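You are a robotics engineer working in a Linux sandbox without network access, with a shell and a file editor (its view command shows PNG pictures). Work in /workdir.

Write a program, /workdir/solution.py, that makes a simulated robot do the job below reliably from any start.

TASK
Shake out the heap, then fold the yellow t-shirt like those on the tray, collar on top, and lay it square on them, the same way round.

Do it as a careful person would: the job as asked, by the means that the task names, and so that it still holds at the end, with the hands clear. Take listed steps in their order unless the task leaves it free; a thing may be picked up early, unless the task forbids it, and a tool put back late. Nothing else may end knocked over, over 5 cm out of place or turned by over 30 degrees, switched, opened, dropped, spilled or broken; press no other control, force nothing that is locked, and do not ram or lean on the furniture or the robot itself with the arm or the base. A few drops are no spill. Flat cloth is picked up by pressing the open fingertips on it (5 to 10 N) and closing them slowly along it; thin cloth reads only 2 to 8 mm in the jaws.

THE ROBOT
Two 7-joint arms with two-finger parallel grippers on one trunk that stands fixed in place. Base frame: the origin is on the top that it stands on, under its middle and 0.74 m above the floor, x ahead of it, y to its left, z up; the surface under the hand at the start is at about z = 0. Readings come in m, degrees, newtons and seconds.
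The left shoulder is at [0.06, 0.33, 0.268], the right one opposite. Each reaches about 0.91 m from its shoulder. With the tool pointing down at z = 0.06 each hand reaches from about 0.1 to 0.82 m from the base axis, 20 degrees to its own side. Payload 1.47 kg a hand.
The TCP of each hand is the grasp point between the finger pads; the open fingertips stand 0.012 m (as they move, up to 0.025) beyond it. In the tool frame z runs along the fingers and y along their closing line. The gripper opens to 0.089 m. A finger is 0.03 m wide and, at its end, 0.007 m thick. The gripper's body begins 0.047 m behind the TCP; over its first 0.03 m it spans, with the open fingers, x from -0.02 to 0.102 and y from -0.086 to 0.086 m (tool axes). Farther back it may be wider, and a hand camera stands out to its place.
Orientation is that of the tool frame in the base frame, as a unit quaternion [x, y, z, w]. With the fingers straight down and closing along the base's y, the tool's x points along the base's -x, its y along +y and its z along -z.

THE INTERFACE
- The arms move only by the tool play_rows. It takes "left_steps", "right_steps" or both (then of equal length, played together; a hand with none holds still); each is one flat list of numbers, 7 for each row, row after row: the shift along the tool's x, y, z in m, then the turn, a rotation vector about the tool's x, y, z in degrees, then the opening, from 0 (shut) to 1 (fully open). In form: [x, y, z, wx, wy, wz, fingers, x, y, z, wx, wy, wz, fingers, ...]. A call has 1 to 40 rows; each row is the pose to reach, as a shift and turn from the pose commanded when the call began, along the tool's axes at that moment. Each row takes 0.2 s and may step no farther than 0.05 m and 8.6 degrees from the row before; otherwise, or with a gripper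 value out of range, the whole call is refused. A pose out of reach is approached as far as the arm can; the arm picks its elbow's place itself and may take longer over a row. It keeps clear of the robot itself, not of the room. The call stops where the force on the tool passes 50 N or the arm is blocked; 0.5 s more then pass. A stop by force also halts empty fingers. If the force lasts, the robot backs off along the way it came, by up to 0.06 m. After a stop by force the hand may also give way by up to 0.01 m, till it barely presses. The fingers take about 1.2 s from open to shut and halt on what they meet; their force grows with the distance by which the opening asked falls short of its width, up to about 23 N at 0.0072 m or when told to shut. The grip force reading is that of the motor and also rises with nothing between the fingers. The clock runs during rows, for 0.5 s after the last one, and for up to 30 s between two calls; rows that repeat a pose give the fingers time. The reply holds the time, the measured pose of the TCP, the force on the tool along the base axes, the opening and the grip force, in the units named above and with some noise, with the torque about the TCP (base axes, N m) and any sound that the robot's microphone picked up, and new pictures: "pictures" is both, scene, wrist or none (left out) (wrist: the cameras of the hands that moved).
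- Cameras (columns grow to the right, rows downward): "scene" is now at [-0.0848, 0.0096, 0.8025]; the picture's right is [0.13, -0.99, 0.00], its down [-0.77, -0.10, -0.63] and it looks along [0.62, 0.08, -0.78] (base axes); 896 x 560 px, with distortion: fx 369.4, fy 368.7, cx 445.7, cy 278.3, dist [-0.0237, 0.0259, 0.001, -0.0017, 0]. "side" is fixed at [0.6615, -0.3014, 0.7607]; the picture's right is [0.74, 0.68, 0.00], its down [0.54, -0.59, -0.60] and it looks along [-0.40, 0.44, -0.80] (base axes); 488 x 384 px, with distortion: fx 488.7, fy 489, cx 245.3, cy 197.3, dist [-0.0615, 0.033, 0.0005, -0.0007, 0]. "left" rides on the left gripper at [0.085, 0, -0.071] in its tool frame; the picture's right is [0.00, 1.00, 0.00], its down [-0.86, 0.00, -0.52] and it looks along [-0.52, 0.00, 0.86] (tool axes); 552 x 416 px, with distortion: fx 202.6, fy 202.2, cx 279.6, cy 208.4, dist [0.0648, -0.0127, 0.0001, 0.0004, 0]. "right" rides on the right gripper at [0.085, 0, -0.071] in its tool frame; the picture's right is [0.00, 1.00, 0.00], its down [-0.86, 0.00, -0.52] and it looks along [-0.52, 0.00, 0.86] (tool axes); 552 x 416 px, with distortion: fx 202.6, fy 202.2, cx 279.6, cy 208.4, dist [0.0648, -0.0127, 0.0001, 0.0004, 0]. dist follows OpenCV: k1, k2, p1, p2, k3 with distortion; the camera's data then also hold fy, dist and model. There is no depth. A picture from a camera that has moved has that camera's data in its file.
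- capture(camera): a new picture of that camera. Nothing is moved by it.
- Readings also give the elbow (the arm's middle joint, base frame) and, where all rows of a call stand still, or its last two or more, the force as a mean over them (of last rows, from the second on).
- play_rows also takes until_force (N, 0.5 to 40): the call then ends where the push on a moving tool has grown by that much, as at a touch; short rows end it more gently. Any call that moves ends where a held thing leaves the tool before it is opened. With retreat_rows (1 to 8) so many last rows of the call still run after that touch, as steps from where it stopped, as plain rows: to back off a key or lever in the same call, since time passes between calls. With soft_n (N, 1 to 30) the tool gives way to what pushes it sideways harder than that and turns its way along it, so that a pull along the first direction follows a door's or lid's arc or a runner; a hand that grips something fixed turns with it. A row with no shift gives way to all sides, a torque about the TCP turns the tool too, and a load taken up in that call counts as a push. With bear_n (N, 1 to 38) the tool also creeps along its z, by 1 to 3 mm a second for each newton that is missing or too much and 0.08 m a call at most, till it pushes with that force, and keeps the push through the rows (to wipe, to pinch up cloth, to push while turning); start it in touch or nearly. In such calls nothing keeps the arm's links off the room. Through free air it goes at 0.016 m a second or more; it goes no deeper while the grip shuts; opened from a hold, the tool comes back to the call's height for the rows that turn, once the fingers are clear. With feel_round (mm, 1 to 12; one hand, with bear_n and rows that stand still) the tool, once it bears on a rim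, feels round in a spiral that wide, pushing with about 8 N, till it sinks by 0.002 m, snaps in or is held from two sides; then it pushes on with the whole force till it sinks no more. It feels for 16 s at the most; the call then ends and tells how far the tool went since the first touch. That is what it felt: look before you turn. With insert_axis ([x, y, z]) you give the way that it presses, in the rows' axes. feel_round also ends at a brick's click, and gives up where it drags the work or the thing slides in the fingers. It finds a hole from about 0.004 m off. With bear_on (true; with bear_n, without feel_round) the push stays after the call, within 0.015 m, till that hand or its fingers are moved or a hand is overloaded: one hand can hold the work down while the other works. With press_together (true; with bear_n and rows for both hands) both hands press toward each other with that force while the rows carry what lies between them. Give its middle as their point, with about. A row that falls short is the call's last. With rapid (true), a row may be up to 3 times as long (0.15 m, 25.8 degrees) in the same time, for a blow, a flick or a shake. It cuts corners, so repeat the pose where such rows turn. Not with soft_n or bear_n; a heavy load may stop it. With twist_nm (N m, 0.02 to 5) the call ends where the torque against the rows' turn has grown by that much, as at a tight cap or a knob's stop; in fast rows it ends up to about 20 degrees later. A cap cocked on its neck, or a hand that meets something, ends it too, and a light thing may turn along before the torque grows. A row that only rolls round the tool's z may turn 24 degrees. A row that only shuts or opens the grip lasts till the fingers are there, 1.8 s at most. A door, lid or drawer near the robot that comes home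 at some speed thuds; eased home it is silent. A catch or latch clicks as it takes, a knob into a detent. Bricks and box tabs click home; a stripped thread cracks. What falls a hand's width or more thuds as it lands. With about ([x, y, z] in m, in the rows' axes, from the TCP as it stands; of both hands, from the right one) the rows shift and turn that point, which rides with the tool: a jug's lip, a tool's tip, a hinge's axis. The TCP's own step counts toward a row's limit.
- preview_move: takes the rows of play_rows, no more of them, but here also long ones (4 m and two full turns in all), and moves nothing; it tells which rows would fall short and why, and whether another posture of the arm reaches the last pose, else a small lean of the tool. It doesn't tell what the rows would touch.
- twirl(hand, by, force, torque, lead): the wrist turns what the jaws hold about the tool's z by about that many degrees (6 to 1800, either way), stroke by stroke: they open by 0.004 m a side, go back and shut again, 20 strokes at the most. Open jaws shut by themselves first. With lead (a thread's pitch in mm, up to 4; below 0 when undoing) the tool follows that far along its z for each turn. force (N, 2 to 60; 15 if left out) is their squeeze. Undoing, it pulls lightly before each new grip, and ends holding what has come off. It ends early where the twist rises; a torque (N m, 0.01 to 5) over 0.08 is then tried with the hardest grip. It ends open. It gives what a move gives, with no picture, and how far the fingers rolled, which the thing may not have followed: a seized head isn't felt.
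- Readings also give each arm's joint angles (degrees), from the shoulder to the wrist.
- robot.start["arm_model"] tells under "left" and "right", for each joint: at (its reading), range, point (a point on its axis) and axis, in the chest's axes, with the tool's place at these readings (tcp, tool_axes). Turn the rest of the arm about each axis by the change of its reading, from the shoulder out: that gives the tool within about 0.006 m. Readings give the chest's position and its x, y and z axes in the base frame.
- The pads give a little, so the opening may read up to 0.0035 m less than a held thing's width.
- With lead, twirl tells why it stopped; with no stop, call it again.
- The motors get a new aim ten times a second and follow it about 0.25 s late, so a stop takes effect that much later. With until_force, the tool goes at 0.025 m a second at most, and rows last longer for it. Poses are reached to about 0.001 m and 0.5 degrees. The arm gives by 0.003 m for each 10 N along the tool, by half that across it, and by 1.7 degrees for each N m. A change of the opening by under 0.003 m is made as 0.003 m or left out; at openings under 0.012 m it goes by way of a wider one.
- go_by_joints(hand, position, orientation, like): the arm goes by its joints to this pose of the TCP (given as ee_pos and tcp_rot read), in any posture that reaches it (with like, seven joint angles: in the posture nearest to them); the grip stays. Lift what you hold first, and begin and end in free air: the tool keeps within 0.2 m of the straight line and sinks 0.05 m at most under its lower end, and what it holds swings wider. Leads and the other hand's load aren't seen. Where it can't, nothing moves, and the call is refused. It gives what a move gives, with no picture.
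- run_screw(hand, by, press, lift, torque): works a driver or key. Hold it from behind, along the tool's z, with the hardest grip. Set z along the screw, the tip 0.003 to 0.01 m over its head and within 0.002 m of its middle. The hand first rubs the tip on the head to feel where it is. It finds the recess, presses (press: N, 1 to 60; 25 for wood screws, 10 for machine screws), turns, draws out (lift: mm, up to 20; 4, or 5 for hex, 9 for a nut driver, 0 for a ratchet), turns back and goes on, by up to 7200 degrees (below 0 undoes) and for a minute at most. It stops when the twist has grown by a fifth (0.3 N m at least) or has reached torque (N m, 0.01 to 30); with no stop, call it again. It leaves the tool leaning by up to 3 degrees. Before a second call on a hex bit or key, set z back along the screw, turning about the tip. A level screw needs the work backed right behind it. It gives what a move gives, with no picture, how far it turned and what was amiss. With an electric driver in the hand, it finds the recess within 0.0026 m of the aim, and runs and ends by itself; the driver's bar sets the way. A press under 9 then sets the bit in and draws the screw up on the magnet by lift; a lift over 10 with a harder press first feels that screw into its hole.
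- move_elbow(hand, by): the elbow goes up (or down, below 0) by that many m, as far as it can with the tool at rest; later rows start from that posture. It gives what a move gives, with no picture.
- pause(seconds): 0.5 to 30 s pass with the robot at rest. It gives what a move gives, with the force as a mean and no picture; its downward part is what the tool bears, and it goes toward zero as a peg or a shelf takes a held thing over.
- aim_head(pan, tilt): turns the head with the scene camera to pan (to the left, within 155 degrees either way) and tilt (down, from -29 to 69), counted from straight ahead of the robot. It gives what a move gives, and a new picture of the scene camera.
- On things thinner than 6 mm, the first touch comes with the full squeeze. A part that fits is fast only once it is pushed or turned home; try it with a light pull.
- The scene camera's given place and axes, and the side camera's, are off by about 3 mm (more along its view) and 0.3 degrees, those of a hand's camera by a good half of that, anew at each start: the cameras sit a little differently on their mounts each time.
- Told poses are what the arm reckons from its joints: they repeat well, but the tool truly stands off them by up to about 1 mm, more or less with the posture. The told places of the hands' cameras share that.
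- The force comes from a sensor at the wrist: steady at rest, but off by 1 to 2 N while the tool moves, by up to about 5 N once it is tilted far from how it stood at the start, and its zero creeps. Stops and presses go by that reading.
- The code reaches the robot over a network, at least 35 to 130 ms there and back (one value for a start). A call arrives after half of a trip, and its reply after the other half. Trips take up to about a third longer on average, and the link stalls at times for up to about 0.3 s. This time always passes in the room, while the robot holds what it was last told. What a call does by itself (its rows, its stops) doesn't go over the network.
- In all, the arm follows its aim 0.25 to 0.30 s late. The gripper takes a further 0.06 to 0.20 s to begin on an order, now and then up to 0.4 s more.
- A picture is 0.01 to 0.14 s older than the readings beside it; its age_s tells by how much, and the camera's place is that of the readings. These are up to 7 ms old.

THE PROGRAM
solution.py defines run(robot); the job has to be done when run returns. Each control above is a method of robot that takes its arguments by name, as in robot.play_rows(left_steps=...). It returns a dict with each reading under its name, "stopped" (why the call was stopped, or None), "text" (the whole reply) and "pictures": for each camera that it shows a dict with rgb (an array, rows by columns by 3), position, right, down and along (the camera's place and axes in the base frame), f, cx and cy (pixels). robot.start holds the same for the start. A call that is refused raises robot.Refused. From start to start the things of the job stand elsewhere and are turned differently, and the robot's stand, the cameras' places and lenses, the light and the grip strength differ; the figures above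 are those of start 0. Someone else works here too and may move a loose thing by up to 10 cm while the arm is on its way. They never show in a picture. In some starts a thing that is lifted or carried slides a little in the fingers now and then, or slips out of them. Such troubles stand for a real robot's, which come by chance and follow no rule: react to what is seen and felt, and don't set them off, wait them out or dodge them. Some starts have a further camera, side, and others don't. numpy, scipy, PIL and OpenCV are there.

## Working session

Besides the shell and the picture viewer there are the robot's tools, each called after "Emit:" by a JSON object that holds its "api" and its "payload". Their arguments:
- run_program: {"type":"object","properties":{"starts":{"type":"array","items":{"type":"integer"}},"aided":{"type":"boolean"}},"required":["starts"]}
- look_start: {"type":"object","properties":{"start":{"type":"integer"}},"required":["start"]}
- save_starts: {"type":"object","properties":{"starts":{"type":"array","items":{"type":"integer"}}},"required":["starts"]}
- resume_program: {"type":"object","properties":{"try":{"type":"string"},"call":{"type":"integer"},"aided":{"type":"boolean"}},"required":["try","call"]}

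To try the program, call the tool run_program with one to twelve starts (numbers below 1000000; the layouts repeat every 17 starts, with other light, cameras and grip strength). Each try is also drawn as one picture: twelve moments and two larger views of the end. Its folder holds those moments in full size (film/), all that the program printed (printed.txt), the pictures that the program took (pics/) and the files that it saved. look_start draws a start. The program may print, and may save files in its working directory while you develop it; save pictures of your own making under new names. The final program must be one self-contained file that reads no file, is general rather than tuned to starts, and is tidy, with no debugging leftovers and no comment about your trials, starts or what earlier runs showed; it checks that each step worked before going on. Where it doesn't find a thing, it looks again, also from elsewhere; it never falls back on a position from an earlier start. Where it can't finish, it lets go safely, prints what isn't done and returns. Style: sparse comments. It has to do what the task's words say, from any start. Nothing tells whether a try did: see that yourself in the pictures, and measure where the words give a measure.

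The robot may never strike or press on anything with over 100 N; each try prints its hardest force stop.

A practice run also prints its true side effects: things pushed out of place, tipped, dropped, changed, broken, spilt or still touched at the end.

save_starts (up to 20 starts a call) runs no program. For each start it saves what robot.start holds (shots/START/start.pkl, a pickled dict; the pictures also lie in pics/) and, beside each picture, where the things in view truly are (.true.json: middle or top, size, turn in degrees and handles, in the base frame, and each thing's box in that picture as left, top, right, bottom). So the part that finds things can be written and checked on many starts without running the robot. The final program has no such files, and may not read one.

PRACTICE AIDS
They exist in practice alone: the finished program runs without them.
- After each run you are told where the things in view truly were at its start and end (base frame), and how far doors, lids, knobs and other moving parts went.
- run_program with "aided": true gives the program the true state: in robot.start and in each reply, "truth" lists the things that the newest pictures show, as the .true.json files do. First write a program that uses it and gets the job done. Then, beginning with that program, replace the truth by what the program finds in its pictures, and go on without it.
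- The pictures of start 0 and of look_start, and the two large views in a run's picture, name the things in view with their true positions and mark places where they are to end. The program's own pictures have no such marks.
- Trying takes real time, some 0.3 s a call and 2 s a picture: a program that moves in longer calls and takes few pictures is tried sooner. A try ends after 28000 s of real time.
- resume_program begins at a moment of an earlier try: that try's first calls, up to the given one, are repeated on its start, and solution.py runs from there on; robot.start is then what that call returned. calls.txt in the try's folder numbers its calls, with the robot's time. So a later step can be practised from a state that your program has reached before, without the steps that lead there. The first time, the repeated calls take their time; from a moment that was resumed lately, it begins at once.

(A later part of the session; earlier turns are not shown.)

```bash
cd /workdir && cat hauls.py; echo ------; cat t_crease.py; echo ------; cat crease.py; echo -----; cat t_mock.py; echo -----; cat summ.py; python3 hauls.py 035 | head -70
```

```text
import glob,re,sys,numpy as np
pat=re.compile(r'^    ([lr]) (\S+) (\[.*?\]) (\[.*?\]) F (\[.*?\]) w (\S+) (\[.*?\]) ?(.*)')
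for run in sys.argv[1:]:
  for d in sorted(glob.glob(f'runs/{run}_*')):
    L=open(d+'/log.txt').read().split('\n')
    for i,l in enumerate(L):
        if not l.startswith('haul'): continue
        pry=float(l.split()[-1]); end=l.split()[2]; R=[]
        for k in L[i+1:i+90]:
            if k.startswith('haul'): break
            m=pat.match(k)
            if m: R.append((float(m[2]),np.array(eval(m[3])),eval(m[4]),eval(m[5]),float(m[6]),eval(m[7]),m[8]))
        g=[n for n,r in enumerate(R) if 0.002<r[4]<0.012 and r[1][2]<0.012]
        if not g: print(d[5:],'no grip'); continue
        a=R[g[0]]; n=g[0]+1
        while n+1<len(R) and R[n+1][4]<0.012 and R[n+1][1][2]<0.02: n+=1
        b=R[n]; lost='LOST' if b[4]<0.001 else 'stop' if b[6] else '    '
        print(d[5:].replace('_start',':'),lost,end,f'pry {pry:.2f} T {b[0]-a[0]-0.7:4.1f} d {np.linalg.norm(b[1]-a[1]):.2f} turn {(b[2][0]-a[2][0]+180)%360-180:4d} z {a[1][2]*1000:.0f}>{b[1][2]*1000:.0f} F {a[3]} {b[3]} j4 {a[5][3]}>{b[5][3]}')
------
import pickle,cv2,numpy as np,re,glob
from prog import *
from view import events
D=pickle.load(open('/tmp/stacked.pkl','rb'))
W={}
for d in sorted(sum([glob.glob(f'runs/{r}_*') for r in ('025','026','027','030','035')],[])):
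    ev=events(d); w=None; sides=[]
    for i,e in enumerate(ev):
        txt=''.join(e['l'])
        if 'new cloth' in txt or re.search(r'^carry.*travel -0.055',txt,re.M):
            ws=re.findall(r'^    ([lr]) \S+ \[\S+ \S+ (\S+)\].* w (\S+)',txt,re.M); ws=[(h,float(z),float(x)) for h,z,x in ws if float(x)<0.02]
            if len(ws)>=4: w=[round(x*1000) for h,z,x in ws[:4]]
        if len(e['l'])>1 and e['l'][1].startswith('stacked'): W[d[6:].replace('_start',':')+':'+e['n']]=w; w=None
def crease(p,pile):
    view=View(p,pile,0.2,PILE_TOP+0.02)
    bunting,_=find_bunting(view,view.blobs()[0])
    light=cv2.GaussianBlur(np.nan_to_num(view.tints[...,2]),(0,0),1.5)
    lines=cv2.morphologyEx(light,cv2.MORPH_BLACKHAT,cv2.getStructuringElement(cv2.MORPH_ELLIPSE,(11,11)))
    slope=np.hypot(*np.gradient(light))/view.cell*0.01
    q=local(view.points,pile); b=local(view.points,bunting)
    zone=(q[...,0]>-0.1)&(np.abs(q[...,1])<0.075)&(b[...,0]<-0.078)
    return np.percentile(lines[zone],97),np.percentile(slope[zone],97),view.points[zone]
T=[]
for n,p,pl,y in D:
    if W.get(n) is None: continue
    S=220; c=0.0014; g=(S/2-np.moveaxis(np.indices((S,S)),0,-1))*c
    o=cv2.remap(p['rgb'],project(p,at(placed(g.reshape(-1,2),pl).reshape(S,S,2),0.069)),None,cv2.INTER_CUBIC)[...,::-1].copy()
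    a,b,z=crease(p,pl); cv2.polylines(o,[cv2.convexHull((S/2-local(z,pl)[:,::-1]/c).astype(np.int32))],1,(255,0,0),1)
    for k,t in enumerate((n+' %.0f'%(y[4]*1000-49),'%.2f %.2f'%(a,b),str(W[n]))):
        pos=(3,12+14*k) if k<2 else (3,S-4); cv2.putText(o,t,pos,0,0.45,(0,0,0),3,cv2.LINE_AA); cv2.putText(o,t,pos,0,0.45,(255,255,255),1,cv2.LINE_AA)
    T.append((a,o))
T=[o for a,o in sorted(T,key=lambda t:-t[0])]
C=8; T+=[T[0]*0]*(-len(T)%C); cv2.imwrite('pics/t.png',np.vstack([np.hstack(T[i:i+C]) for i in range(0,len(T),C)]))
------
import sys,re,glob,cv2,numpy as np,pickle
from geo import loadpic
from prog import *
from view import events
out=[]
for d in sorted(sum([glob.glob(f'runs/{r}_*') for r in sys.argv[1:]],[])):
    for e in events(d):
        if len(e['l'])>1 and (e['l'][1].startswith('stacked') or 'pile does not' in e['l'][1]) and 'scene' not in e['f']:
            tr=eval(e['l'][0].split(' ',4)[4]); P=[t for t in tr if t[0]=='folded']; y=[t for t in tr if t[0]=='yellow']
            if not P or not y: continue
            t=max(P,key=lambda t:t[5][2]); p=loadpic(e['f']); p={x:np.array(v) if isinstance(v,list) else v for x,v in p.items()}
            out.append((d[6:].replace('_start',':')+':'+e['n'],p,np.r_[t[5][:2],t[6]+90],y[0]))
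pickle.dump(out,open('/tmp/stacked.pkl','wb')); print(len(out))
-----
import sys,pickle,json,time,glob,numpy as np,cv2
import prog
from prog import *
prog.ROUNDS=12; prog.ATTEMPTS=1
H=[]
VERB=len(sys.argv)>2
def lg(*a):
    if VERB and a[0]!='   ' and a[0]!='  travel': print(*[np.round(x,3).tolist() if isinstance(x,(np.ndarray,float)) else x for x in a])
    if a[0]=='  travel' and a[1]>=100: print('   BAD TRAVEL',a[1])
    if a[0] in('setback','NOT DONE'): print('   ',*a)
    if a[0]=='haul': H.append('%s%+d:%.2f'%(a[1][0],a[2],a[-1]))
prog.log=lg
import re
TR={int(f.split('start')[1].split('/')[0])%17:np.array(eval(re.search(r'^tray (\[.*?\])',open(f).read(),re.M).group(1))) for f in glob.glob('runs/021*/log.txt')}
class Mock:
    class Refused(Exception): pass
    def __init__(s,n):
        s.start=pickle.load(open(f'shots/{n}/start.pkl','rb')); s.r=dict(s.start); s.r['stopped']=None; s.r['text']=''; s.room=None
    def sync(s,h):
        s.r[h+'_joint angles']=s.job.room.posture(h,s.job.arms.__class__.pose(type('A',(),{'frame':lambda self,h:(np.array(s.r[h+'_ee_pos']),Rotation.from_quat(s.r[h+'_tcp_rot']))})(),h)).joints.tolist()
    def play_rows(s,**k):
        s.r=dict(s.r)
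        for h in HANDS:
            if h+'_steps' in k:
                rows=np.reshape(k[h+'_steps'],(-1,7)); assert len(rows)<=40
                f=3 if k.get('rapid') else 1
                d=np.diff(np.vstack([np.zeros(7),rows]),axis=0)
                R=Rotation.from_rotvec(np.vstack([[0,0,0],rows[:,3:6]]),degrees=True)
                ang=np.degrees((R[:-1].inv()*R[1:]).magnitude())
                if norm(d[:,:3]).max()>0.05*f or ang.max()>8.6*f: print('   REFUSE',norm(d[:,:3]).max(),ang.max())
                r=Rotation.from_quat(s.r[h+'_tcp_rot'])
                s.r[h+'_ee_pos']=np.array(s.r[h+'_ee_pos'])+r.apply(rows[-1,:3]); s.r[h+'_tcp_rot']=(r*R[-1]).as_quat()
                s.r[h+'_gripper_width']=max(rows[-1,6]*0.089,float(os.environ.get("W",0.006))); s.sync(h); n=len(rows)
        s.r['t']+=0.2*n+0.6
        return s.r
    def go_by_joints(s,hand,position,orientation,like):
        s.r=dict(s.r); s.r[hand+'_ee_pos']=position; s.r[hand+'_tcp_rot']=orientation; s.sync(hand); s.r['t']+=3; return s.r
    def aim_head(s,**k): return s.start
def region(polys):
    m=np.zeros((700,700),np.uint8); o=np.array([-0.4,-0.9]); c=0.0025
    for p in polys: cv2.fillPoly(m,[((p-o)/c).round().astype(np.int32)],1)
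    return Region(m>0,o,c)
def rect(a,b,w): return np.array([[a,-w],[b,-w],[b,w],[a,w]])
class MJob(Job):
    def __init__(s,robot,n):
        Job.__init__(s,robot); robot.job=s; s.rng=np.random.default_rng(n)
        T=[t for f in glob.glob(f'shots/*/pics/*.true.json') if int(f.split('/')[1])%17==n%17 for t in json.load(open(f))['things']]
        h=[t for t in T if t['name'].startswith('yellow')][0]; p=[t for t in T if t['name'].startswith('folded')]
        p=p or [{'centre':[0.0,-0.6] if n%17 in (1,4,5,8,16) else [0.42,-0.48],'yaw':-90 if n%17 in (1,4,5,8,16) else -40}]
        s.tr=np.r_[np.mean([t['centre'][:2] for t in p],0),wrap(np.mean([t['yaw'] for t in p])+90)]
        if n%17 not in(1,4,5,8,16) and not 0<s.tr[2]<90: s.tr[2]=wrap(s.tr[2]+180)
        s.seen=(region([placed(rect(-0.07,0.07,0.09),np.r_[h['centre'][:2],s.room.facing])]),None); s.room.tray=s.tr; s.room.tray=TR.get(n%17,s.tr); s.room.front=s.room.depth-0.78; s.room.right_end=0.94 if s.room.facing>20 else 0.87; s.stage=[]
    def look_at_tray(s,guess,height=0):
        s.close_look(at(placed(TRAY_CORNERS,s.room.tray),0.02)); s.top=np.zeros(3); return True
    def draw(s,ch,reg):
        im=np.full((330,420,3),255,np.uint8); px=lambda p:np.round(np.c_[(0.55-np.atleast_2d(p)[:,1])/0.0035,(0.85-np.atleast_2d(p)[:,0])/0.0035]).astype(np.int32)
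        r=s.room; cv2.polylines(im,[px(r.depth*r.normal+np.outer([-2,2],r.rightward))],0,(0,0,0),2)
        for c in r.shoulders.values(): cv2.circle(im,px(c[:2])[0],17,(150,150,150),-1)
        cv2.circle(im,px(np.array([0.,0]))[0],14,(50,50,50),-1)
        cv2.fillPoly(im,[px(placed(rect(-.15,.15,.1225),r.tray))],(200,200,200)); cv2.fillPoly(im,[px(reg.outline)],(0,200,240))
        if ch:
            for h,p in zip(ch.hands,ch.carry.points):
                col=(255,0,0) if h=='left' else (0,0,255); cv2.circle(im,px(p)[0],4,col,-1); cv2.polylines(im,[px(ch.plan.poses[h][:,:2])],0,col,1)
            cv2.putText(im,f'{ch.cost:.1f}',(5,20),0,0.6,(0,0,0),1)
        s.ims=getattr(s,'ims',[])+[im]
    def check_rim(s,h,e): pass
    def make_room(s,handled): s.slide_tray_aside(s.look()[0])
    def inspect(s,*a,**k): s.close_look(at(outline(PACKET_HALF+0.025,s.pile()),0.06)); return None,True
    def picture(s,c): return None
    def has_moved(s,r): return False
    def look(s): s.arms.park(); return s.seen
    def look_at_folded(s,place,half,height): s.close_look(at(outline(half+0.02,place),height)); return Folded(*s.seen)
    def perform(s,ch,reg,*a,**k):
        s.draw(ch,reg)
        Job.perform(s,ch,reg,*a,**k); c,p=ch.carry,ch.place; L=-c.profile[0,0]
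        s.stage.append(f"{''.join(h[0] for h in ch.hands)}:{L:.2f}{'f' if c.leaves_flap else ''}/{ch.cost:.1f}")
        if len(ch.hands)==1: s.seen=(region([placed(rect(-L,0.015,0.05),p)]),None)
        elif c.gap==0.54:
            m=s.rng.choice([1,-1]); A=np.array([-0.365,0.16*m]); u=s.rng.random(); B=(np.array([0.09,-0.06])*u+(1-u)*np.array([-0.04,-0.225]))*[1,m]
            an=bearing(B-A)+s.rng.choice([90,-90]); rot=p[2]-an
            sh=np.r_[p[:2]-turned((A+B)/2,rot),rot,an,(A-FLAT.centre)@heading(an)+0.012]
            pts=folded(FLAT.points[::3],sh); m=np.zeros((700,700),np.uint8); q=((pts-[-0.4,-0.9])/0.0025).round().astype(int); m[q[:,1],q[:,0]]=1
            s.seen=(Region(cv2.morphologyEx(m,cv2.MORPH_CLOSE,np.ones((5,5)))>0,np.array([-0.4,-0.9]),0.0025),sh[:3] if s.rng.random()<0.5 else None)
        elif c.gap==0.425 and len(c.profile)==4:
            side=c.sides[0]; pl=np.r_[placed([[-0.148,side*0.16]],p)[0],p[2]+90*side]
            pol=placed(SHIRT,pl); loc=local(pol,p); loc[:,0]=np.maximum(loc[:,0],-L-0.03)
            loc[:,0]=np.minimum(loc[:,0],0.0); over=dot(heading(c.ahead),c.start[:2]-reg.centre)<0; s.seen=(region([placed(loc,p)]),pl if (s.seen[1] is None)==over else None)
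        elif isinstance(c,Tuck):
            pl=c.landing(p); s.seen=(region([placed(rect(-0.122,0.122,0.105),pl)]),np.r_[placed([[0.018,0]],pl)[0],pl[2]])
        else:
            pl=p+[0,0,180]; s.seen=(region([placed(rect(-0.122,0.122,0.17),pl),placed(rect(-0.06,0.05,0.2),pl)]),np.r_[placed([[0.018,0]],pl)[0],pl[2]])
_pt=prog.plan_travel
def pt(room,starts,goals):
    p=_pt(room,starts,goals)
    if not p.feasible:
        import os; pickle.dump((room.facing,room.depth,room.right_end,starts,goals),open(f'/tmp/bad_{len(glob.glob("/tmp/bad_*"))}.pkl','wb'))
    return p
prog.plan_travel=pt
import os
_f=prog.find_table_edge
prog.find_table_edge=lambda p,f,d:_f(p,f,d) if len(f)>1 else (0,0,0)
prog.find_tray=lambda pic,g:(g,np.ones(4))
for n in eval(sys.argv[1]):
    H.clear(); t=time.time(); r=Mock(n); j=MJob(r,n)
    for step in (j.work,j.put_tray_back,j.arms.park):
        try: step()
        except (Hopeless,Setback) as e: print('   NOT DONE',e)
    pickle.dump(j.ims,open(f'/tmp/ims_{n}.pkl','wb'))
    print(n,'tray',j.tr.round(2),' '.join(j.stage),'|',' '.join(H),'sim',round(r.r['t']),'cpu',round(time.time()-t),flush=True)
-----
import sys,re,glob
for d in sorted(glob.glob(f'runs/{sys.argv[1]}_start*'),key=lambda d:int(d.split('start')[1])):
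    n=int(d.split('start')[1])
    if sys.argv[2:] and str(n) not in sys.argv[2:]: continue
    out=[]
    for l in open(d+'/log.txt'):
        l=l.strip()
        if l.startswith('step'): out.append(l[5:])
        elif l.startswith(('setback','NOT')): out.append('<'+l[8:60]+'>')
        elif l.startswith('oblong'): m=re.match(r'oblong .* size (\S+) (\S+) bulge (\S+) off (\S+) skew (\S+)',l); out.append('[%s x %s b%s o%s s%.0f]'%(*m.groups()[:4],float(m.group(5))))
        elif l.startswith('haul'): out.append('haul')
        elif l.startswith('stacked'): out.append('\n      '+l+'\n     ')
        elif l.startswith('carry') and l.split('travel ')[1].startswith('0.0'): out.append('ASIDE')
        elif l.startswith('short'): out.append('SHORT')
        elif l.startswith('travel') and float(l.split()[1])>=200: out.append('BADTRAVEL')
        elif 'stopped' in l and 'as much as' not in l: out.append('STOP:'+l.split('stopped')[1][:45])
    print(n,f'({n%17})',' '.join(out))
035:307      1 pry 0.51 T 10.3 d 0.22 turn  -77 z 7>8 F [-6.2, 0.0, 5.7] [2.6, -4.7, 1.1] j4 148>139
035:307      1 pry 0.59 T 10.7 d 0.23 turn   78 z 7>8 F [-0.9, 3.1, 2.6] [3.9, 0.2, 1.0] j4 138>147
035:308      1 pry 0.39 T  5.0 d 0.26 turn  -17 z 7>8 F [-4.7, -1.6, 4.2] [-4.1, 2.2, 3.8] j4 122>48
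035:308 LOST -1 pry 0.46 T  1.9 d 0.02 turn   18 z 7>13 F [2.6, 0.6, 1.8] [0.1, 1.5, 1.9] j4 146>139
035:308      1 pry 0.02 T  9.3 d 0.46 turn   84 z 7>8 F [2.3, 1.5, 1.9] [2.1, -2.9, 6.0] j4 54>120
035:308 LOST 1 pry 0.11 T  5.0 d 0.18 turn  -54 z 7>13 F [1.0, -3.2, 3.0] [0.3, -0.3, -0.3] j4 121>120
035:308      1 pry 0.04 T  3.0 d 0.09 turn  -24 z 7>8 F [-0.6, -2.4, 3.0] [2.6, 4.2, 4.1] j4 119>123
035:309      -1 pry 0.20 T  7.3 d 0.26 turn    9 z 8>8 F [0.1, 1.6, 4.0] [3.2, 2.7, 6.4] j4 166>108
035:309 LOST 1 pry 1.14 T  7.3 d 0.26 turn  -49 z 8>12 F [-5.5, -0.4, 7.6] [-0.7, 0.3, 1.6] j4 88>50
035:309 LOST 1 pry 2.29 T  2.1 d 0.01 turn  -17 z 8>12 F [3.1, 0.4, 2.8] [0.3, 0.1, 1.4] j4 55>47
035:309 LOST 1 pry 2.30 T  1.7 d 0.01 turn  -20 z 8>12 F [2.3, 0.7, 4.4] [-0.7, 0.5, 1.6] j4 52>49
035:309 LOST 1 pry 2.28 T  1.8 d 0.01 turn  -20 z 8>13 F [2.4, 0.5, 1.6] [0.1, 0.3, 1.1] j4 54>49
035:309 LOST 1 pry 2.09 T  1.9 d 0.01 turn  -19 z 8>13 F [1.7, 0.0, 4.5] [-1.0, 0.0, 0.8] j4 52>46
035_start309 no grip
035:309 LOST 1 pry 2.25 T  2.0 d 0.01 turn  -19 z 8>13 F [2.3, 0.7, 0.4] [-0.4, 0.3, 1.2] j4 49>52
035:309      -1 pry 0.01 T  3.6 d 0.16 turn  -31 z 8>8 F [1.0, 0.3, 1.2] [-0.7, -3.5, 3.4] j4 70>118
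035:309 LOST 1 pry 0.70 T  1.8 d 0.01 turn   19 z 8>13 F [2.4, -1.4, 1.1] [-0.1, -0.4, 1.5] j4 65>63
035_start309 no grip
035:309 LOST 1 pry 0.70 T  2.1 d 0.01 turn   20 z 8>13 F [2.8, -0.8, 1.0] [-0.6, -0.1, 1.4] j4 67>68
035:309 LOST 1 pry 0.67 T  2.0 d 0.02 turn   23 z 8>13 F [2.3, -0.8, 2.5] [-0.4, -0.3, 1.7] j4 70>74
035:309 LOST 1 pry 0.42 T  2.0 d 0.02 turn   21 z 8>13 F [2.5, -0.5, 2.0] [-0.8, 0.1, 1.9] j4 74>76
035:309 LOST 1 pry 0.65 T  2.0 d 0.02 turn   22 z 8>13 F [2.2, 0.5, 2.4] [-0.2, 0.4, 1.9] j4 78>83
035:309 LOST 1 pry 0.64 T  2.3 d 0.03 turn   24 z 8>13 F [2.2, -0.2, 2.6] [0.3, 0.6, 2.3] j4 81>89
035:309 LOST 1 pry 0.59 T  2.2 d 0.03 turn   24 z 8>13 F [2.1, 0.6, 0.6] [-0.4, -0.2, 1.9] j4 88>97
035:309      1 pry 0.50 T  4.2 d 0.12 turn   27 z 8>9 F [-1.0, 0.4, 5.1] [-0.8, 5.7, 9.3] j4 94>118
035:310      1 pry 0.58 T 11.3 d 0.29 turn  -78 z 7>8 F [-6.0, 0.3, 5.1] [-0.1, -5.0, 3.5] j4 168>143
035:310      1 pry 0.54 T 11.5 d 0.29 turn   78 z 7>8 F [0.0, -1.0, 1.6] [3.2, -1.5, 3.8] j4 142>168
035:311      1 pry 0.00 T 13.1 d 0.64 turn   99 z 8>8 F [-4.6, 2.4, 5.1] [0.0, -5.7, 8.1] j4 132>115
035:311      1 pry 0.01 T 13.0 d 0.64 turn  -98 z 8>8 F [-1.3, -2.9, 3.5] [3.6, 3.3, 7.1] j4 116>134
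035:314      1 pry 0.68 T 10.9 d 0.34 turn  -86 z 8>8 F [-6.7, 0.6, 6.0] [-0.9, -4.0, 4.7] j4 157>156
035:314      1 pry 0.57 T 11.7 d 0.35 turn   87 z 8>8 F [-2.5, -3.1, 3.6] [2.8, -4.6, 4.2] j4 157>157
035:315 LOST 1 pry 1.27 T  4.8 d 0.01 turn  -57 z 7>12 F [-3.4, -1.3, 3.2] [1.0, -0.2, 1.6] j4 85>88
035:315 LOST 1 pry 0.69 T  4.1 d 0.08 turn  -46 z 7>9 F [-3.9, 1.5, 3.1] [-0.6, 0.0, 3.4] j4 84>115
035:315      -1 pry 0.02 T  1.5 d 0.08 turn   -4 z 7>7 F [-0.4, -0.8, 2.3] [-0.4, -4.7, 5.4] j4 135>119
035:315 LOST 1 pry 1.45 T  4.9 d 0.14 turn   53 z 7>11 F [-0.4, 3.1, 0.9] [0.4, 0.3, 2.3] j4 118>79
035:315 LOST 1 pry 2.00 T  4.5 d 0.01 turn   43 z 7>12 F [-2.4, 1.7, 3.7] [0.9, -0.3, 1.4] j4 81>81
035:315      1 pry 1.86 T  1.5 d 0.01 turn   19 z 7>7 F [-5.5, 0.9, 4.5] [1.7, -0.4, 0.9] j4 77>86
035:317 LOST 1 pry 1.50 T  4.4 d 0.07 turn  -52 z 7>11 F [-2.2, 0.2, 3.3] [-0.3, 0.7, 2.1] j4 100>64
035:317 LOST 1 pry 1.44 T  2.4 d 0.02 turn  -26 z 8>12 F [-3.6, -1.4, 2.3] [-0.3, -0.3, 1.5] j4 64>68
035:317 LOST 1 pry 1.01 T  2.0 d 0.02 turn  -17 z 8>12 F [-4.3, 0.5, 3.2] [0.0, 1.1, 1.8] j4 63>75
035:317 LOST 1 pry 0.99 T  3.2 d 0.06 turn  -33 z 7>12 F [-3.9, 0.9, 2.7] [-0.8, 0.9, 2.2] j4 69>96
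035:317      -1 pry 0.00 T  1.8 d 0.06 turn  -13 z 7>7 F [-4.0, 2.2, 6.4] [-0.1, -5.7, 7.8] j4 166>153
035:317 LOST 1 pry 1.51 T  4.0 d 0.08 turn   46 z 7>11 F [2.2, 0.1, 2.1] [0.0, 0.0, 2.6] j4 98>62
035:317 LOST 1 pry 1.21 T  3.6 d 0.03 turn   38 z 7>12 F [0.6, -0.3, 1.4] [-0.5, -0.7, 2.1] j4 65>74
035:317 LOST 1 pry 0.97 T  2.8 d 0.03 turn   31 z 7>12 F [1.6, 0.7, 2.5] [-0.5, -0.9, 2.2] j4 70>87
035:317      -1 pry 0.05 T  3.4 d 0.17 turn   27 z 8>8 F [3.6, 2.9, 2.0] [-3.1, 9.1, 10.5] j4 160>122
035:318 LOST 1 pry 1.39 T  4.7 d 0.08 turn  -51 z 7>12 F [1.3, 1.0, 1.8] [-0.2, 0.5, 2.4] j4 95>49
035:318 LOST 1 pry 0.93 T  3.2 d 0.03 turn  -36 z 8>13 F [1.9, 0.3, 4.2] [-0.1, 0.1, 1.4] j4 52>63
035:318      1 pry 0.70 T  5.2 d 0.10 turn  -57 z 8>8 F [-0.4, -0.5, 2.7] [2.1, -7.6, 6.7] j4 57>107
035:318 LOST 1 pry 1.40 T  5.6 d 0.10 turn   63 z 7>12 F [0.3, 0.3, 2.3] [-0.7, -0.5, 2.0] j4 106>49
035:318 LOST 1 pry 1.10 T  2.6 d 0.03 turn   30 z 7>12 F [-2.6, 1.1, 5.5] [-0.1, 0.4, 1.5] j4 53>54
035:318 LOST 1 pry 0.95 T  4.0 d 0.04 turn   46 z 7>13 F [-4.6, 0.6, 3.6] [0.1, -1.1, 2.7] j4 52>82
035:318      -1 pry 0.03 T  3.4 d 0.12 turn   16 z 7>8 F [0.3, 1.7, 1.9] [1.0, 7.7, 4.0] j4 158>138
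035:319 LOST -1 pry 0.18 T  2.8 d 0.08 turn  -29 z 8>12 F [1.8, 2.4, 1.8] [-0.7, 2.1, 4.1] j4 143>155
035:319      -1 pry 0.12 T  3.3 d 0.19 turn   29 z 7>8 F [2.3, 1.9, 1.6] [-2.6, 5.5, 6.6] j4 155>108
035:319      1 pry 1.28 T  7.3 d 0.20 turn  -73 z 7>8 F [-4.5, -1.4, 3.3] [0.1, -0.3, 2.9] j4 86>82
035:319      1 pry 1.13 T  7.3 d 0.20 turn   72 z 7>8 F [-3.3, 0.4, 5.2] [2.5, 5.3, 6.7] j4 81>87
035:319 LOST -1 pry 0.17 T  7.4 d 0.12 turn   14 z 7>11 F [1.4, 2.6, 0.7] [-0.2, 0.2, 2.8] j4 109>133
035:319      -1 pry 0.00 T  1.5 d 0.07 turn  -18 z 7>8 F [0.5, 2.3, 2.0] [3.9, 0.3, 2.6] j4 129>144
035:320 LOST 1 pry 1.36 T  5.3 d 0.13 turn  -60 z 7>12 F [-2.8, -1.5, 4.0] [-1.3, 0.7, 2.4] j4 124>76
035:320 LOST 1 pry 1.86 T  2.6 d 0.03 turn  -27 z 8>12 F [-5.6, -0.3, 2.7] [0.0, -0.1, 0.8] j4 79>70
035:320 LOST 1 pry 1.75 T  2.2 d 0.02 turn  -20 z 7>12 F [-0.9, -1.5, 2.2] [0.2, 0.4, 0.6] j4 70>69
035:320 LOST 1 pry 1.67 T  2.2 d 0.01 turn  -23 z 7>12 F [-4.5, -0.4, 3.0] [-0.5, 0.1, 0.6] j4 67>74
035:320      -1 pry 0.00 T  3.3 d 0.14 turn  -30 z 8>8 F [2.5, 0.5, 1.4] [0.1, -0.5, 2.0] j4 74>112
035:320 LOST 1 pry 1.16 T  2.5 d 0.03 turn   28 z 7>12 F [-3.5, 1.2, 2.5] [-0.3, -0.7, 1.1] j4 89>76
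035:320 LOST 1 pry 0.97 T  2.1 d 0.02 turn   25 z 7>12 F [-2.7, 1.3, 2.0] [-0.1, -0.4, 1.0] j4 78>74
035:320 LOST 1 pry 0.85 T  1.9 d 0.01 turn   19 z 7>12 F [-1.8, 1.4, 2.5] [-0.5, -0.5, 0.7] j4 74>72
035:320 LOST 1 pry 0.77 T  2.2 d 0.02 turn   25 z 7>12 F [-2.4, 0.7, 2.5] [-0.3, -0.8, 0.7] j4 72>78
035:320 LOST 1 pry 0.73 T  1.8 d 0.01 turn   20 z 7>12 F [-5.1, 0.8, 2.7] [-0.9, -0.8, 0.8] j4 75>80
035:320 LOST 1 pry 0.66 T  1.9 d 0.02 turn   22 z 7>12 F [-4.6, -0.2, 3.5] [-0.5, -0.9, 1.5] j4 77>85
```

```bash
cd /workdir && python3 hauls.py 025 026 027 030 | cut -c1-125 | awk '{print}' | head -120; cat runs/035_start308/printed.txt | head -20
```

```text
025:11      1 pry 0.00 T  1.5 d 0.14 turn  -10 z 8>8 F [-0.8, 0.8, 2.4] [-0.8, 5.1, 6.0] j4 100>87
025:11      1 pry 0.00 T  1.5 d 0.13 turn   11 z 8>8 F [-1.0, 1.0, 5.4] [0.3, -7.5, 7.5] j4 88>100
025:15      1 pry 0.13 T  3.3 d 0.24 turn  -22 z 7>7 F [-2.6, -3.2, 4.8] [-2.4, 5.6, 5.9] j4 132>88
025:15      1 pry 0.06 T  3.2 d 0.25 turn   23 z 7>7 F [-2.9, -1.8, 3.1] [2.1, -3.6, 2.5] j4 88>133
025:18      1 pry 0.30 T  3.7 d 0.30 turn  -62 z 8>8 F [-4.4, 0.5, 5.4] [0.1, -3.2, 2.4] j4 147>121
025:18      1 pry 0.34 T  3.7 d 0.30 turn   62 z 8>8 F [0.8, -3.3, 4.1] [6.4, -1.2, 4.7] j4 120>149
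025:3      1 pry 0.01 T  3.1 d 0.22 turn    8 z 7>7 F [-1.6, -2.7, 2.1] [-2.7, 2.8, 2.9] j4 119>85
025:3      1 pry 0.01 T  3.1 d 0.20 turn  -74 z 7>7 F [-2.3, -0.6, 1.6] [1.0, -3.9, 3.0] j4 86>82
025:3 LOST 1 pry 0.00 T  2.0 d 0.04 turn   35 z 7>12 F [0.2, 0.0, 4.3] [-0.4, -0.3, 0.8] j4 82>93
025:3 LOST 1 pry 0.00 T  3.1 d 0.07 turn   42 z 7>12 F [0.1, -0.5, 2.6] [0.0, -0.2, -0.2] j4 90>112
025:3      1 pry 0.00 T  1.5 d 0.04 turn   22 z 7>7 F [-2.6, -0.7, 2.3] [1.4, -1.6, 1.8] j4 106>120
025:6      1 pry 0.00 T  3.2 d 0.25 turn   11 z 7>7 F [1.6, 1.9, 0.8] [-2.5, 3.7, 5.0] j4 125>86
025:6      1 pry 0.01 T  4.7 d 0.43 turn   45 z 7>8 F [-1.9, 0.8, 3.1] [0.7, -4.0, 4.9] j4 87>129
025:6      1 pry 0.00 T  3.2 d 0.19 turn  -55 z 7>8 F [-0.1, -2.1, 2.1] [2.4, 2.9, 1.6] j4 129>125
025:7      1 pry 0.00 T  3.1 d 0.15 turn  -56 z 8>8 F [-3.7, -0.9, 4.0] [0.9, -4.3, 2.7] j4 82>88
025:7      1 pry 0.00 T  3.1 d 0.15 turn   55 z 8>8 F [2.4, -1.3, 2.0] [-0.9, 5.3, 6.1] j4 87>83
025:9      1 pry 0.01 T  3.1 d 0.10 turn  -74 z 8>9 F [0.3, 0.4, 3.2] [2.5, -0.1, 5.6] j4 86>116
025:9 LOST 1 pry 0.01 T  3.2 d 0.10 turn   71 z 8>12 F [-0.5, -0.3, 2.9] [2.1, -1.2, 21.6] j4 114>86
025:9      1 pry 0.00 T  1.6 d 0.00 turn    9 z 8>8 F [-0.9, 0.0, 3.4] [2.2, 3.8, 4.8] j4 84>86
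025:9      1 pry 0.00 T  1.6 d 0.00 turn    8 z 8>8 F [-1.7, 0.4, 3.7] [1.3, 3.2, 5.4] j4 84>86
025:9      1 pry 0.00 T  1.6 d 0.00 turn    8 z 8>8 F [-3.5, 1.0, 4.0] [2.8, 3.1, 4.5] j4 83>86
025:9      1 pry 0.00 T  1.6 d 0.00 turn    8 z 8>8 F [-3.1, 0.8, 4.3] [3.0, 2.7, 4.5] j4 83>86
025:9      1 pry 0.00 T  1.5 d 0.00 turn    6 z 8>8 F [-2.8, 0.3, 3.6] [1.3, 1.4, 5.0] j4 83>86
026:11      1 pry 0.01 T  3.3 d 0.35 turn   49 z 8>8 F [2.7, -0.7, 1.3] [0.8, -4.3, 6.7] j4 100>139
026:11      1 pry 0.02 T  3.2 d 0.35 turn  -48 z 8>8 F [-0.9, 1.9, 2.1] [-2.4, 5.2, 5.3] j4 139>100
026:12 LOST 1 pry 0.97 T  4.0 d 0.01 turn  -72 z 8>10 F [1.5, 0.1, 2.3] [1.4, 0.7, 2.0] j4 94>83
026:12      1 pry 0.53 T  1.5 d 0.09 turn  -45 z 8>8 F [-2.9, 0.4, 3.1] [3.4, -1.0, 3.7] j4 73>110
026:12 LOST 1 pry 1.06 T  3.4 d 0.10 turn   64 z 8>13 F [-1.6, 0.2, 4.1] [0.8, -0.6, 2.3] j4 110>70
026:12      1 pry 0.83 T  2.5 d 0.04 turn   52 z 8>9 F [-5.5, 1.1, 7.5] [-0.5, 6.1, 8.0] j4 68>94
026:14      1 pry 0.92 T  4.5 d 0.13 turn -104 z 8>8 F [-2.7, -0.5, 1.7] [1.5, 0.8, 3.8] j4 123>87
026:14 LOST 1 pry 0.78 T  2.3 d 0.02 turn   52 z 7>13 F [1.9, -1.4, 0.3] [0.2, 0.3, 0.5] j4 85>75
026:14 LOST 1 pry 0.54 T  2.6 d 0.08 turn   59 z 7>12 F [-3.2, 1.6, 2.9] [-0.2, 0.1, 0.7] j4 73>108
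026_start14 no grip
026:14      -1 pry 0.03 T  1.5 d 0.16 turn   26 z 7>7 F [-0.3, 0.2, 2.3] [-1.5, 7.5, 8.9] j4 162>124
026:15      1 pry 0.30 T  3.2 d 0.25 turn  -22 z 7>7 F [-3.2, -2.9, 3.4] [-2.1, 4.1, 4.5] j4 132>88
026:15      1 pry 0.09 T  4.6 d 0.49 turn   74 z 7>8 F [-2.7, -1.7, 3.9] [1.9, -5.2, 5.3] j4 88>139
026:15      -1 pry 0.01 T  3.2 d 0.29 turn  -50 z 7>8 F [1.5, -2.5, 1.8] [3.6, 4.0, 6.2] j4 117>134
026:22      1 pry 0.81 T  4.5 d 0.30 turn  -82 z 8>8 F [-5.9, 4.3, 5.3] [1.2, -7.2, 6.4] j4 132>168
026:22      -1 pry 0.07 T  3.7 d 0.39 turn   15 z 8>8 F [-1.7, -3.4, 7.2] [2.9, 10.2, 12.0] j4 124>158
026:22      -1 pry 0.02 T  4.7 d 0.42 turn  -15 z 8>8 F [0.3, -3.3, 3.2] [0.6, -4.7, 5.9] j4 158>124
026:22      -1 pry 0.07 T  4.7 d 0.42 turn   15 z 8>8 F [-2.2, -4.5, 6.2] [2.3, 10.6, 12.9] j4 124>165
026:7      1 pry 0.82 T  3.1 d 0.11 turn  -86 z 8>8 F [-4.2, -1.7, 3.0] [3.9, -2.3, 4.2] j4 82>115
026:7 LOST 1 pry 1.04 T  3.5 d 0.11 turn   86 z 7>13 F [-0.9, -2.1, 2.2] [-0.3, -1.3, 1.5] j4 114>82
026:7      -1 pry 0.22 T  1.5 d 0.08 turn   17 z 8>8 F [-1.2, 1.4, 5.7] [-0.9, 4.5, 6.6] j4 163>144
027:10      1 pry 0.57 T  2.7 d 0.19 turn   11 z 7>8 F [-4.7, -2.3, 4.2] [0.7, 3.2, 2.5] j4 127>108
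027:10 LOST 1 pry 1.41 T  2.1 d 0.05 turn  -44 z 7>12 F [-1.6, -0.7, 3.4] [-1.4, -0.5, 1.6] j4 108>88
027:10      1 pry 0.96 T  3.1 d 0.15 turn  -96 z 7>8 F [-1.7, -0.8, 2.9] [2.9, -2.6, 4.1] j4 93>132
027:10      1 pry 0.35 T  4.8 d 0.17 turn  109 z 8>8 F [-1.1, 1.2, 3.3] [-0.6, 4.7, 7.0] j4 131>127
027:13 LOST 1 pry 0.94 T  3.6 d 0.21 turn  -61 z 8>12 F [-1.6, 0.9, 5.9] [-0.2, 0.3, 2.3] j4 124>56
027_start15 no grip
027_start15 no grip
027:15      1 pry 0.28 T  3.1 d 0.24 turn  -22 z 7>8 F [-3.0, -4.9, 3.6] [-3.2, 6.3, 7.8] j4 132>88
027:15      1 pry 0.00 T  1.5 d 0.01 turn    0 z 7>7 F [-5.7, -1.9, 3.9] [0.5, 3.9, 3.1] j4 88>88
027:15      1 pry 1.11 T  4.3 d 0.20 turn  -74 z 7>8 F [-5.4, -2.0, 3.0] [1.2, 0.4, 3.9] j4 87>83
027:15      1 pry 0.74 T  4.2 d 0.15 turn   94 z 7>7 F [-5.0, 1.3, 3.3] [3.1, 3.5, 2.7] j4 80>132
027:2      -1 pry 0.19 T  4.0 d 0.29 turn   13 z 7>7 F [-0.5, 1.4, 3.6] [2.1, 3.4, 3.3] j4 174>110
027:2      1 pry 1.43 T  3.1 d 0.19 turn  -75 z 7>8 F [-3.6, -2.1, 2.1] [2.6, -3.7, 2.0] j4 86>86
027:2      1 pry 0.42 T  3.4 d 0.13 turn   63 z 7>8 F [2.1, 0.0, 2.2] [2.7, 3.3, 3.4] j4 86>123
027:22      1 pry 0.54 T  4.7 d 0.31 turn  -67 z 8>8 F [2.4, 0.4, 1.0] [2.0, -2.1, 1.4] j4 133>163
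027:22      1 pry 0.74 T  4.3 d 0.31 turn   66 z 8>8 F [-1.4, 3.6, 2.6] [4.7, 1.1, 0.7] j4 163>132
027:4      1 pry 0.57 T  5.7 d 0.28 turn  -78 z 7>8 F [-4.6, -0.7, 2.6] [1.2, -4.7, 0.7] j4 168>144
027:4      1 pry 0.58 T  5.7 d 0.28 turn   78 z 7>8 F [0.2, 0.4, -0.4] [3.9, -1.1, -0.4] j4 142>167
027:7      1 pry 0.02 T  4.3 d 0.44 turn   77 z 8>8 F [-2.8, -0.8, 2.8] [3.7, -2.4, 6.4] j4 81>138
027:7      1 pry 0.04 T  4.3 d 0.43 turn  -77 z 8>8 F [0.4, -3.9, 3.6] [-3.1, 5.4, 8.1] j4 138>81
030:204      1 pry 0.84 T  4.3 d 0.13 turn -106 z 7>8 F [-4.1, -3.1, 3.7] [4.1, -2.9, 3.8] j4 97>117
030:204      1 pry 1.09 T  4.3 d 0.13 turn  105 z 7>8 F [-3.4, 4.3, 4.4] [1.9, -1.9, 3.0] j4 116>96
030:204      1 pry 0.03 T  3.7 d 0.36 turn   74 z 7>8 F [-6.0, -3.2, 6.9] [4.7, -3.5, 3.5] j4 96>144
030:204      1 pry 0.01 T  3.5 d 0.35 turn  -71 z 7>8 F [3.4, -5.8, 3.1] [-1.1, 3.6, 6.6] j4 144>98
030:205      1 pry 0.52 T  4.9 d 0.23 turn  -76 z 8>8 F [0.6, 0.3, 2.5] [2.3, -4.1, 2.3] j4 148>136
030:205      1 pry 0.59 T  5.2 d 0.23 turn   76 z 8>8 F [-1.0, 0.3, 3.2] [4.9, -3.0, 2.1] j4 135>147
030:207      -1 pry 0.18 T  4.1 d 0.26 turn    9 z 8>8 F [-0.7, 1.2, 3.5] [4.7, 4.8, 6.8] j4 166>108
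030:207      1 pry 1.30 T  3.7 d 0.20 turn  -74 z 8>9 F [-3.3, -2.3, 3.2] [-0.4, -0.1, 4.1] j4 81>79
030:207 LOST 1 pry 0.74 T  2.1 d 0.06 turn   44 z 8>12 F [0.5, -0.1, 3.9] [0.3, 0.1, -0.2] j4 77>92
030:207      1 pry 0.39 T  2.1 d 0.10 turn   32 z 8>8 F [0.5, 0.3, 3.2] [2.5, 5.3, 5.4] j4 90>118
030:210      1 pry 0.54 T  3.9 d 0.25 turn   12 z 7>8 F [2.5, 1.7, 2.4] [-0.1, 4.6, 6.7] j4 125>87
030:210      1 pry 0.03 T  4.7 d 0.46 turn   58 z 7>8 F [-0.3, 1.3, 3.0] [1.5, -3.6, 5.0] j4 88>144
030:210      1 pry 0.06 T  3.2 d 0.22 turn  -69 z 7>8 F [0.5, -2.6, 3.3] [1.1, 4.5, 5.1] j4 144>125
030:212      1 pry 0.63 T  4.8 d 0.23 turn  -87 z 8>8 F [-4.6, -0.2, 3.5] [2.1, -5.1, 1.6] j4 156>151
030:212      -1 pry 0.01 T  1.4 d 0.18 turn  -14 z 8>8 F [-0.7, -4.1, 3.1] [-2.1, -5.9, 4.7] j4 158>126
030:212      -1 pry 0.01 T  2.3 d 0.20 turn   25 z 8>8 F [-1.9, -3.7, 3.2] [-0.7, 7.7, 6.2] j4 126>164
030:212      1 pry 0.57 T  4.3 d 0.28 turn   76 z 8>8 F [-0.1, -0.7, 2.8] [3.2, -2.3, 2.1] j4 136>158
030:212      1 pry 0.63 T  4.8 d 0.23 turn  -87 z 8>8 F [-7.7, -1.4, 5.3] [-0.9, -6.1, 1.8] j4 156>151
030:212      -1 pry 0.01 T  1.5 d 0.17 turn  -14 z 8>8 F [-2.5, -6.2, 5.3] [-4.0, -8.9, 7.5] j4 157>126
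030:212      -1 pry 0.01 T  2.3 d 0.20 turn   25 z 8>7 F [-3.8, -5.4, 5.4] [-2.0, 4.0, 7.2] j4 126>164
030:212      1 pry 0.58 T  4.7 d 0.28 turn   76 z 7>8 F [-2.3, -0.4, 4.4] [4.5, -2.9, 5.3] j4 135>158
030:220      -1 pry 0.01 T  6.4 d 0.60 turn   78 z 7>8 F [1.8, 0.1, 2.5] [-5.8, -9.5, 14.2] j4 136>159
030:220      -1 pry 0.01 T  6.8 d 0.60 turn  -78 z 7>8 F [-0.4, 2.3, 3.7] [6.9, -2.4, 8.1] j4 159>135
030:220      -1 pry 0.00 T  7.8 d 0.60 turn  123 z 8>8 F [2.3, 0.6, 5.5] [1.7, -6.0, 6.6] j4 137>159
030:220      -1 pry 0.03 T  7.7 d 0.60 turn -123 z 8>8 F [-1.7, 2.4, 3.8] [9.0, -1.3, 12.1] j4 160>135
```

```bash
cd /workdir && grep -n -B14 -A8 "short" runs/035_start319/log.txt | cut -c1-420 | head -60
```

```text
13-  travel 0.0
14-    r 23.4 [0.267, -0.366, 0.279] [-10, 0, 0] F [0.2, -0.1, 0.1] w 0.0888 [-10, -55, 0, 146, 0, 89, 1] 
15-  picture scene [('yellow', [[0.52, 0.03, 0.002], [0.496, -0.057, 0.002], [0.376, -0.013, 0.001], [0.566, -0.022, 0.001]], [0.38, -0.095, 0.001], 0.17, 0.135, [0.474, -0.042, 0.038], None), ('folded', None, None, None, None, [0.385, -0.527, 0.039], -43.0), ('folded', None, None, None, None, [0.388, -0.517, 0.018], -45.0), ('cream ', None, None, None, None, [0.387, -0.521, 0.006], -44.0)]
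16-cloth [0.494, -0.048] area 0.201 bunting [0.486, -0.05, 352.21] [0.02500000037252903, 0.2930000126361847, 0.24199999868869781, 0.0, 0.9760000109672546]
17-haul right -1 [0.385, -0.518, 45.943] [0.508, -0.639, 45.25] 0.655 0.185
18-  travel 0.1
19-    r 30.4 [0.256, -0.653, 0.111] [-44, 12, 13] F [0.2, -0.1, -0.2] w 0.0141 [-21, -6, -47, 138, 15, 55, -33] 
20-    r 32.0 [0.256, -0.653, 0.111] [-44, 12, 13] F [0.3, -0.1, -0.3] w 0.0141 [-65, -4, -3, 138, 20, 56, -36] 
21-  picture right [('yellow', [[0.52, 0.03, 0.002], [0.496, -0.057, 0.002], [0.376, -0.013, 0.001], [0.566, -0.022, 0.001]], [0.38, -0.095, 0.001], 0.17, 0.135, [0.474, -0.042, 0.038], None), ('folded', None, None, None, None, [0.385, -0.527, 0.039], -43.0), ('folded', None, None, None, None, [0.388, -0.517, 0.018], -45.0), ('cream ', None, None, None, None, [0.387, -0.521, 0.006], -44.0)]
22-rim [0.383, -0.521, 46.193] [-0.003, -0.001] [0.03999999910593033, 0.9829999804496765, 0.057999998331069946, 0.9769999980926514]
23-    r 33.6 [0.281, -0.627, 0.022] [-44, 12, 13] F [0.0, 0.2, -0.5] w 0.0141 [-61, 6, -1, 144, 28, 39, -40] 
24-    r 34.9 [0.282, -0.627, 0.008] [-44, 13, 13] F [0.2, -0.2, -0.2] w 0.0141 [-61, 9, 0, 143, 30, 37, -43] 
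25-    r 36.1 [0.283, -0.626, 0.008] [-44, 13, 13] F [1.8, 2.4, 1.8] w 0.0048 [-61, 9, 0, 143, 30, 37, -43] 
26-    r 39.6 [0.341, -0.566, 0.012] [-73, 17, 5] F [-0.7, 2.1, 4.1] w 0.0000 [-50, 2, 7, 155, 47, 21, -13] stopped in row 15 (right hand): the force on the tool passed its limit at 50 N (the readin
27:short right [-0.064, 0.177, 0.006, -388.711, 4.09, -7.634] t: 39.6
28-left_ee_pos: [0.2501, 0.2414, 0.3039]
29-left_tcp_rot: [0.976, -0.217, -0.001, 0.0]
30-left_force: [-0.2, 0.2, -0.1]
31-left_ft_torque: [-0.03, -0.05, 0.0]
32-left_gripper_width: 0.0888
33-left_gripper_force: 0.0
34-left_joint angles: [24.1, -55.0, 0.5, 145.9, 0.4, 89.1, -0.7]
35-left_elbow: [-0.1319, 0.4149, 0.4792]
--
592-    r 772.7 [0.267, -0.365, 0.279] [-10, 0, 0] F [-0.3, 0.5, 0.0] w 0.0309 [-7, -55, -2, 146, -1, 89, 2] 
593-NOT DONE the shirt is still not folded after a long time
594-    l 774.7 [0.25, 0.241, 0.28] [-25, 0, 0] F [-0.6, -0.1, -0.3] w 0.0536 [34, -56, -5, 146, -4, 89, 7] 
595-    r 774.7 [0.266, -0.365, 0.279] [-10, 0, 0] F [-0.1, 0.3, -0.1] w 0.0536 [-7, -55, -2, 146, -1, 89, 2] 
596-haul right -1 [0.508, -0.632, 405.5] [0.385, -0.518, 45.943] 0.622 0.174
597-  travel 0.1
598-    r 779.6 [0.377, -0.766, 0.111] [-45, 12, 13] F [0.0, 0.3, -0.5] w 0.0147 [-37, 26, -29, 102, 32, 65, -35] 
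599-    r 780.9 [0.376, -0.766, 0.111] [-45, 13, 13] F [0.0, 0.2, -0.6] w 0.0147 [-60, 23, -1, 103, 20, 61, -28] 
600-  picture right [('yellow', [[0.351, -0.197, 0.01], [0.405, 0.112, 0.002], [0.281, -0.173, 0.005], [0.66, -0.369, 0.012]], [0.515, -0.333, 0.004], 0.54, 0.026, [0.499, -0.165, 0.006], None), ('folded', None, None, None, None, [0.518, -0.644, 0.039], -38.0), ('folded', None, None, None, None, [0.51, -0.631, 0.018], -45.0), ('cream ', None, None, None, None, [0.509, -0.635, 0.006], -44.0)]
601-rim [0.506, -0.635, 405.25] [-0.004, -0.0] [0.0, 0.984000027179718, 0.26100000739097595, 0.4480000138282776]
602-    r 782.7 [0.402, -0.74, 0.022] [-45, 13, 13] F [0.0, 0.1, -0.7] w 0.0147 [-57, 30, 0, 108, 24, 48, -29] 
603-    r 783.9 [0.403, -0.739, 0.007] [-45, 13, 13] F [0.0, 0.4, -0.3] w 0.0147 [-57, 32, 1, 109, 24, 46, -30] 
604-    r 785.3 [0.404, -0.738, 0.007] [-45, 13, 13] F [1.4, 2.6, 0.7] w 0.0048 [-57, 31, 1, 109, 24, 46, -30] 
605-    r 793.4 [0.334, -0.641, 0.011] [-31, 9, 15] F [-0.2, 0.2, 2.8] w 0.0000 [-58, 16, 2, 133, 24, 42, -45] stopped in row 37 (right hand): the held thing left the tool; the commanded pose is now th
606:short right [0.041, -0.014, 0.004, -708.917, -2.626, 1.761] t: 793.4
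607-left_ee_pos: [0.2495, 0.2406, 0.304]
608-left_tcp_rot: [0.977, -0.215, 0.002, 0.0]
609-left_force: [-0.4, 0.0, -0.1]
610-left_ft_torque: [-0.02, -0.09, -0.01]
611-left_gripper_width: 0.0536
612-left_gripper_force: 0.1
613-left_joint angles: [34.3, -55.5, -5.3, 146.0, -4.5, 89.3, 6.6]
614-left_elbow: [-0.1118, 0.4529, 0.4771]
```

```bash
cd /workdir && sed -n 26p runs/035_start319/log.txt; sed -n 36,52p runs/035_start319/log.txt | cut -c1-400; grep -n -i "force" runs/035_start319/calls.txt | cut -c1-300 | head; ls runs/035_start319 | head -20
```

```text
    r 39.6 [0.341, -0.566, 0.012] [-73, 17, 5] F [-0.7, 2.1, 4.1] w 0.0000 [-50, 2, 7, 155, 47, 21, -13] stopped in row 15 (right hand): the force on the tool passed its limit at 50 N (the readin
right_ee_pos: [0.334, -0.5679, 0.0353]
right_tcp_rot: [0.792, -0.591, 0.09, -0.123]
right_force: [-0.7, 2.1, 4.1]
right_ft_torque: [-0.06, 0.01, 0.01]
right_gripper_width: 0.0
right_gripper_force: 21.6
right_joint angles: [-50.1, 1.9, 7.1, 154.6, 46.6, 20.7, -13.1]
right_elbow: [0.105, -0.3731
    r 40.9 [0.341, -0.566, 0.013] [-73, 17, 5] F [-0.9, 0.9, 4.2] w 0.0151 [-50, 2, 7, 154, 47, 21, -13] 
    r 42.7 [0.302, -0.578, 0.117] [-74, 17, 5] F [0.3, 0.4, -0.1] w 0.0147 [-57, -21, 2, 156, 26, 42, 0] 
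  picture right [('yellow', [[0.52, 0.03, 0.002], [0.496, -0.057, 0.002], [0.376, -0.013, 0.001], [0.566, -0.022, 0.001]], [0.38, -0.095, 0.001], 0.17, 0.135, [0.474, -0.042, 0.038], None), ('folded', None, None, None, None, [0.475, -0.53, 0.039], -72.0), ('folded', None, None, None, None, [0.478, -0.52, 0.018], -74.0), ('cream ', None, None, None, None, [0.479, -0.526, 0.006], -73.0)]
rim [0.477, -0.525, 16.758] [0.001, -0.006] [0.08900000154972076, 0.9589999914169312, 0.09600000083446503, 0.9750000238418579]
haul right -1 [0.477, -0.525, 16.758] [0.508, -0.639, 45.25] 0.156 0.121
  travel 0.3
    r 46.2 [0.299, -0.579, 0.112] [-73, 17, 5] F [0.2, 0.3, 0.3] w 0.0147 [-56, -20, 0, 156, 27, 42, -2] 
  picture right [('yellow', [[0.52, 0.03, 0.002], [0.496, -0.057, 0.002], [0.376, -0.013, 0.001], [0.566, -0.022, 0.001]], [0.38, -0.095, 0.001], 0.17, 0.135, [0.474, -0.042, 0.038], None), ('folded', None, None, None, None, [0.475, -0.53, 0.039], -72.0), ('folded', None, None, None, None, [0.478, -0.52, 0.018], -74.0), ('cream ', None, None, None, None, [0.479, -0.526, 0.006], -73.0)]
rim [0.476, -0.524, 17.008] [-0.0, 0.001] [0.04899999871850014, 0.9639999866485596, 0.07400000095367432, 0.9760000109672546]
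calls.txt
film
film.png
log.txt
pics
printed.txt
solution.py
```

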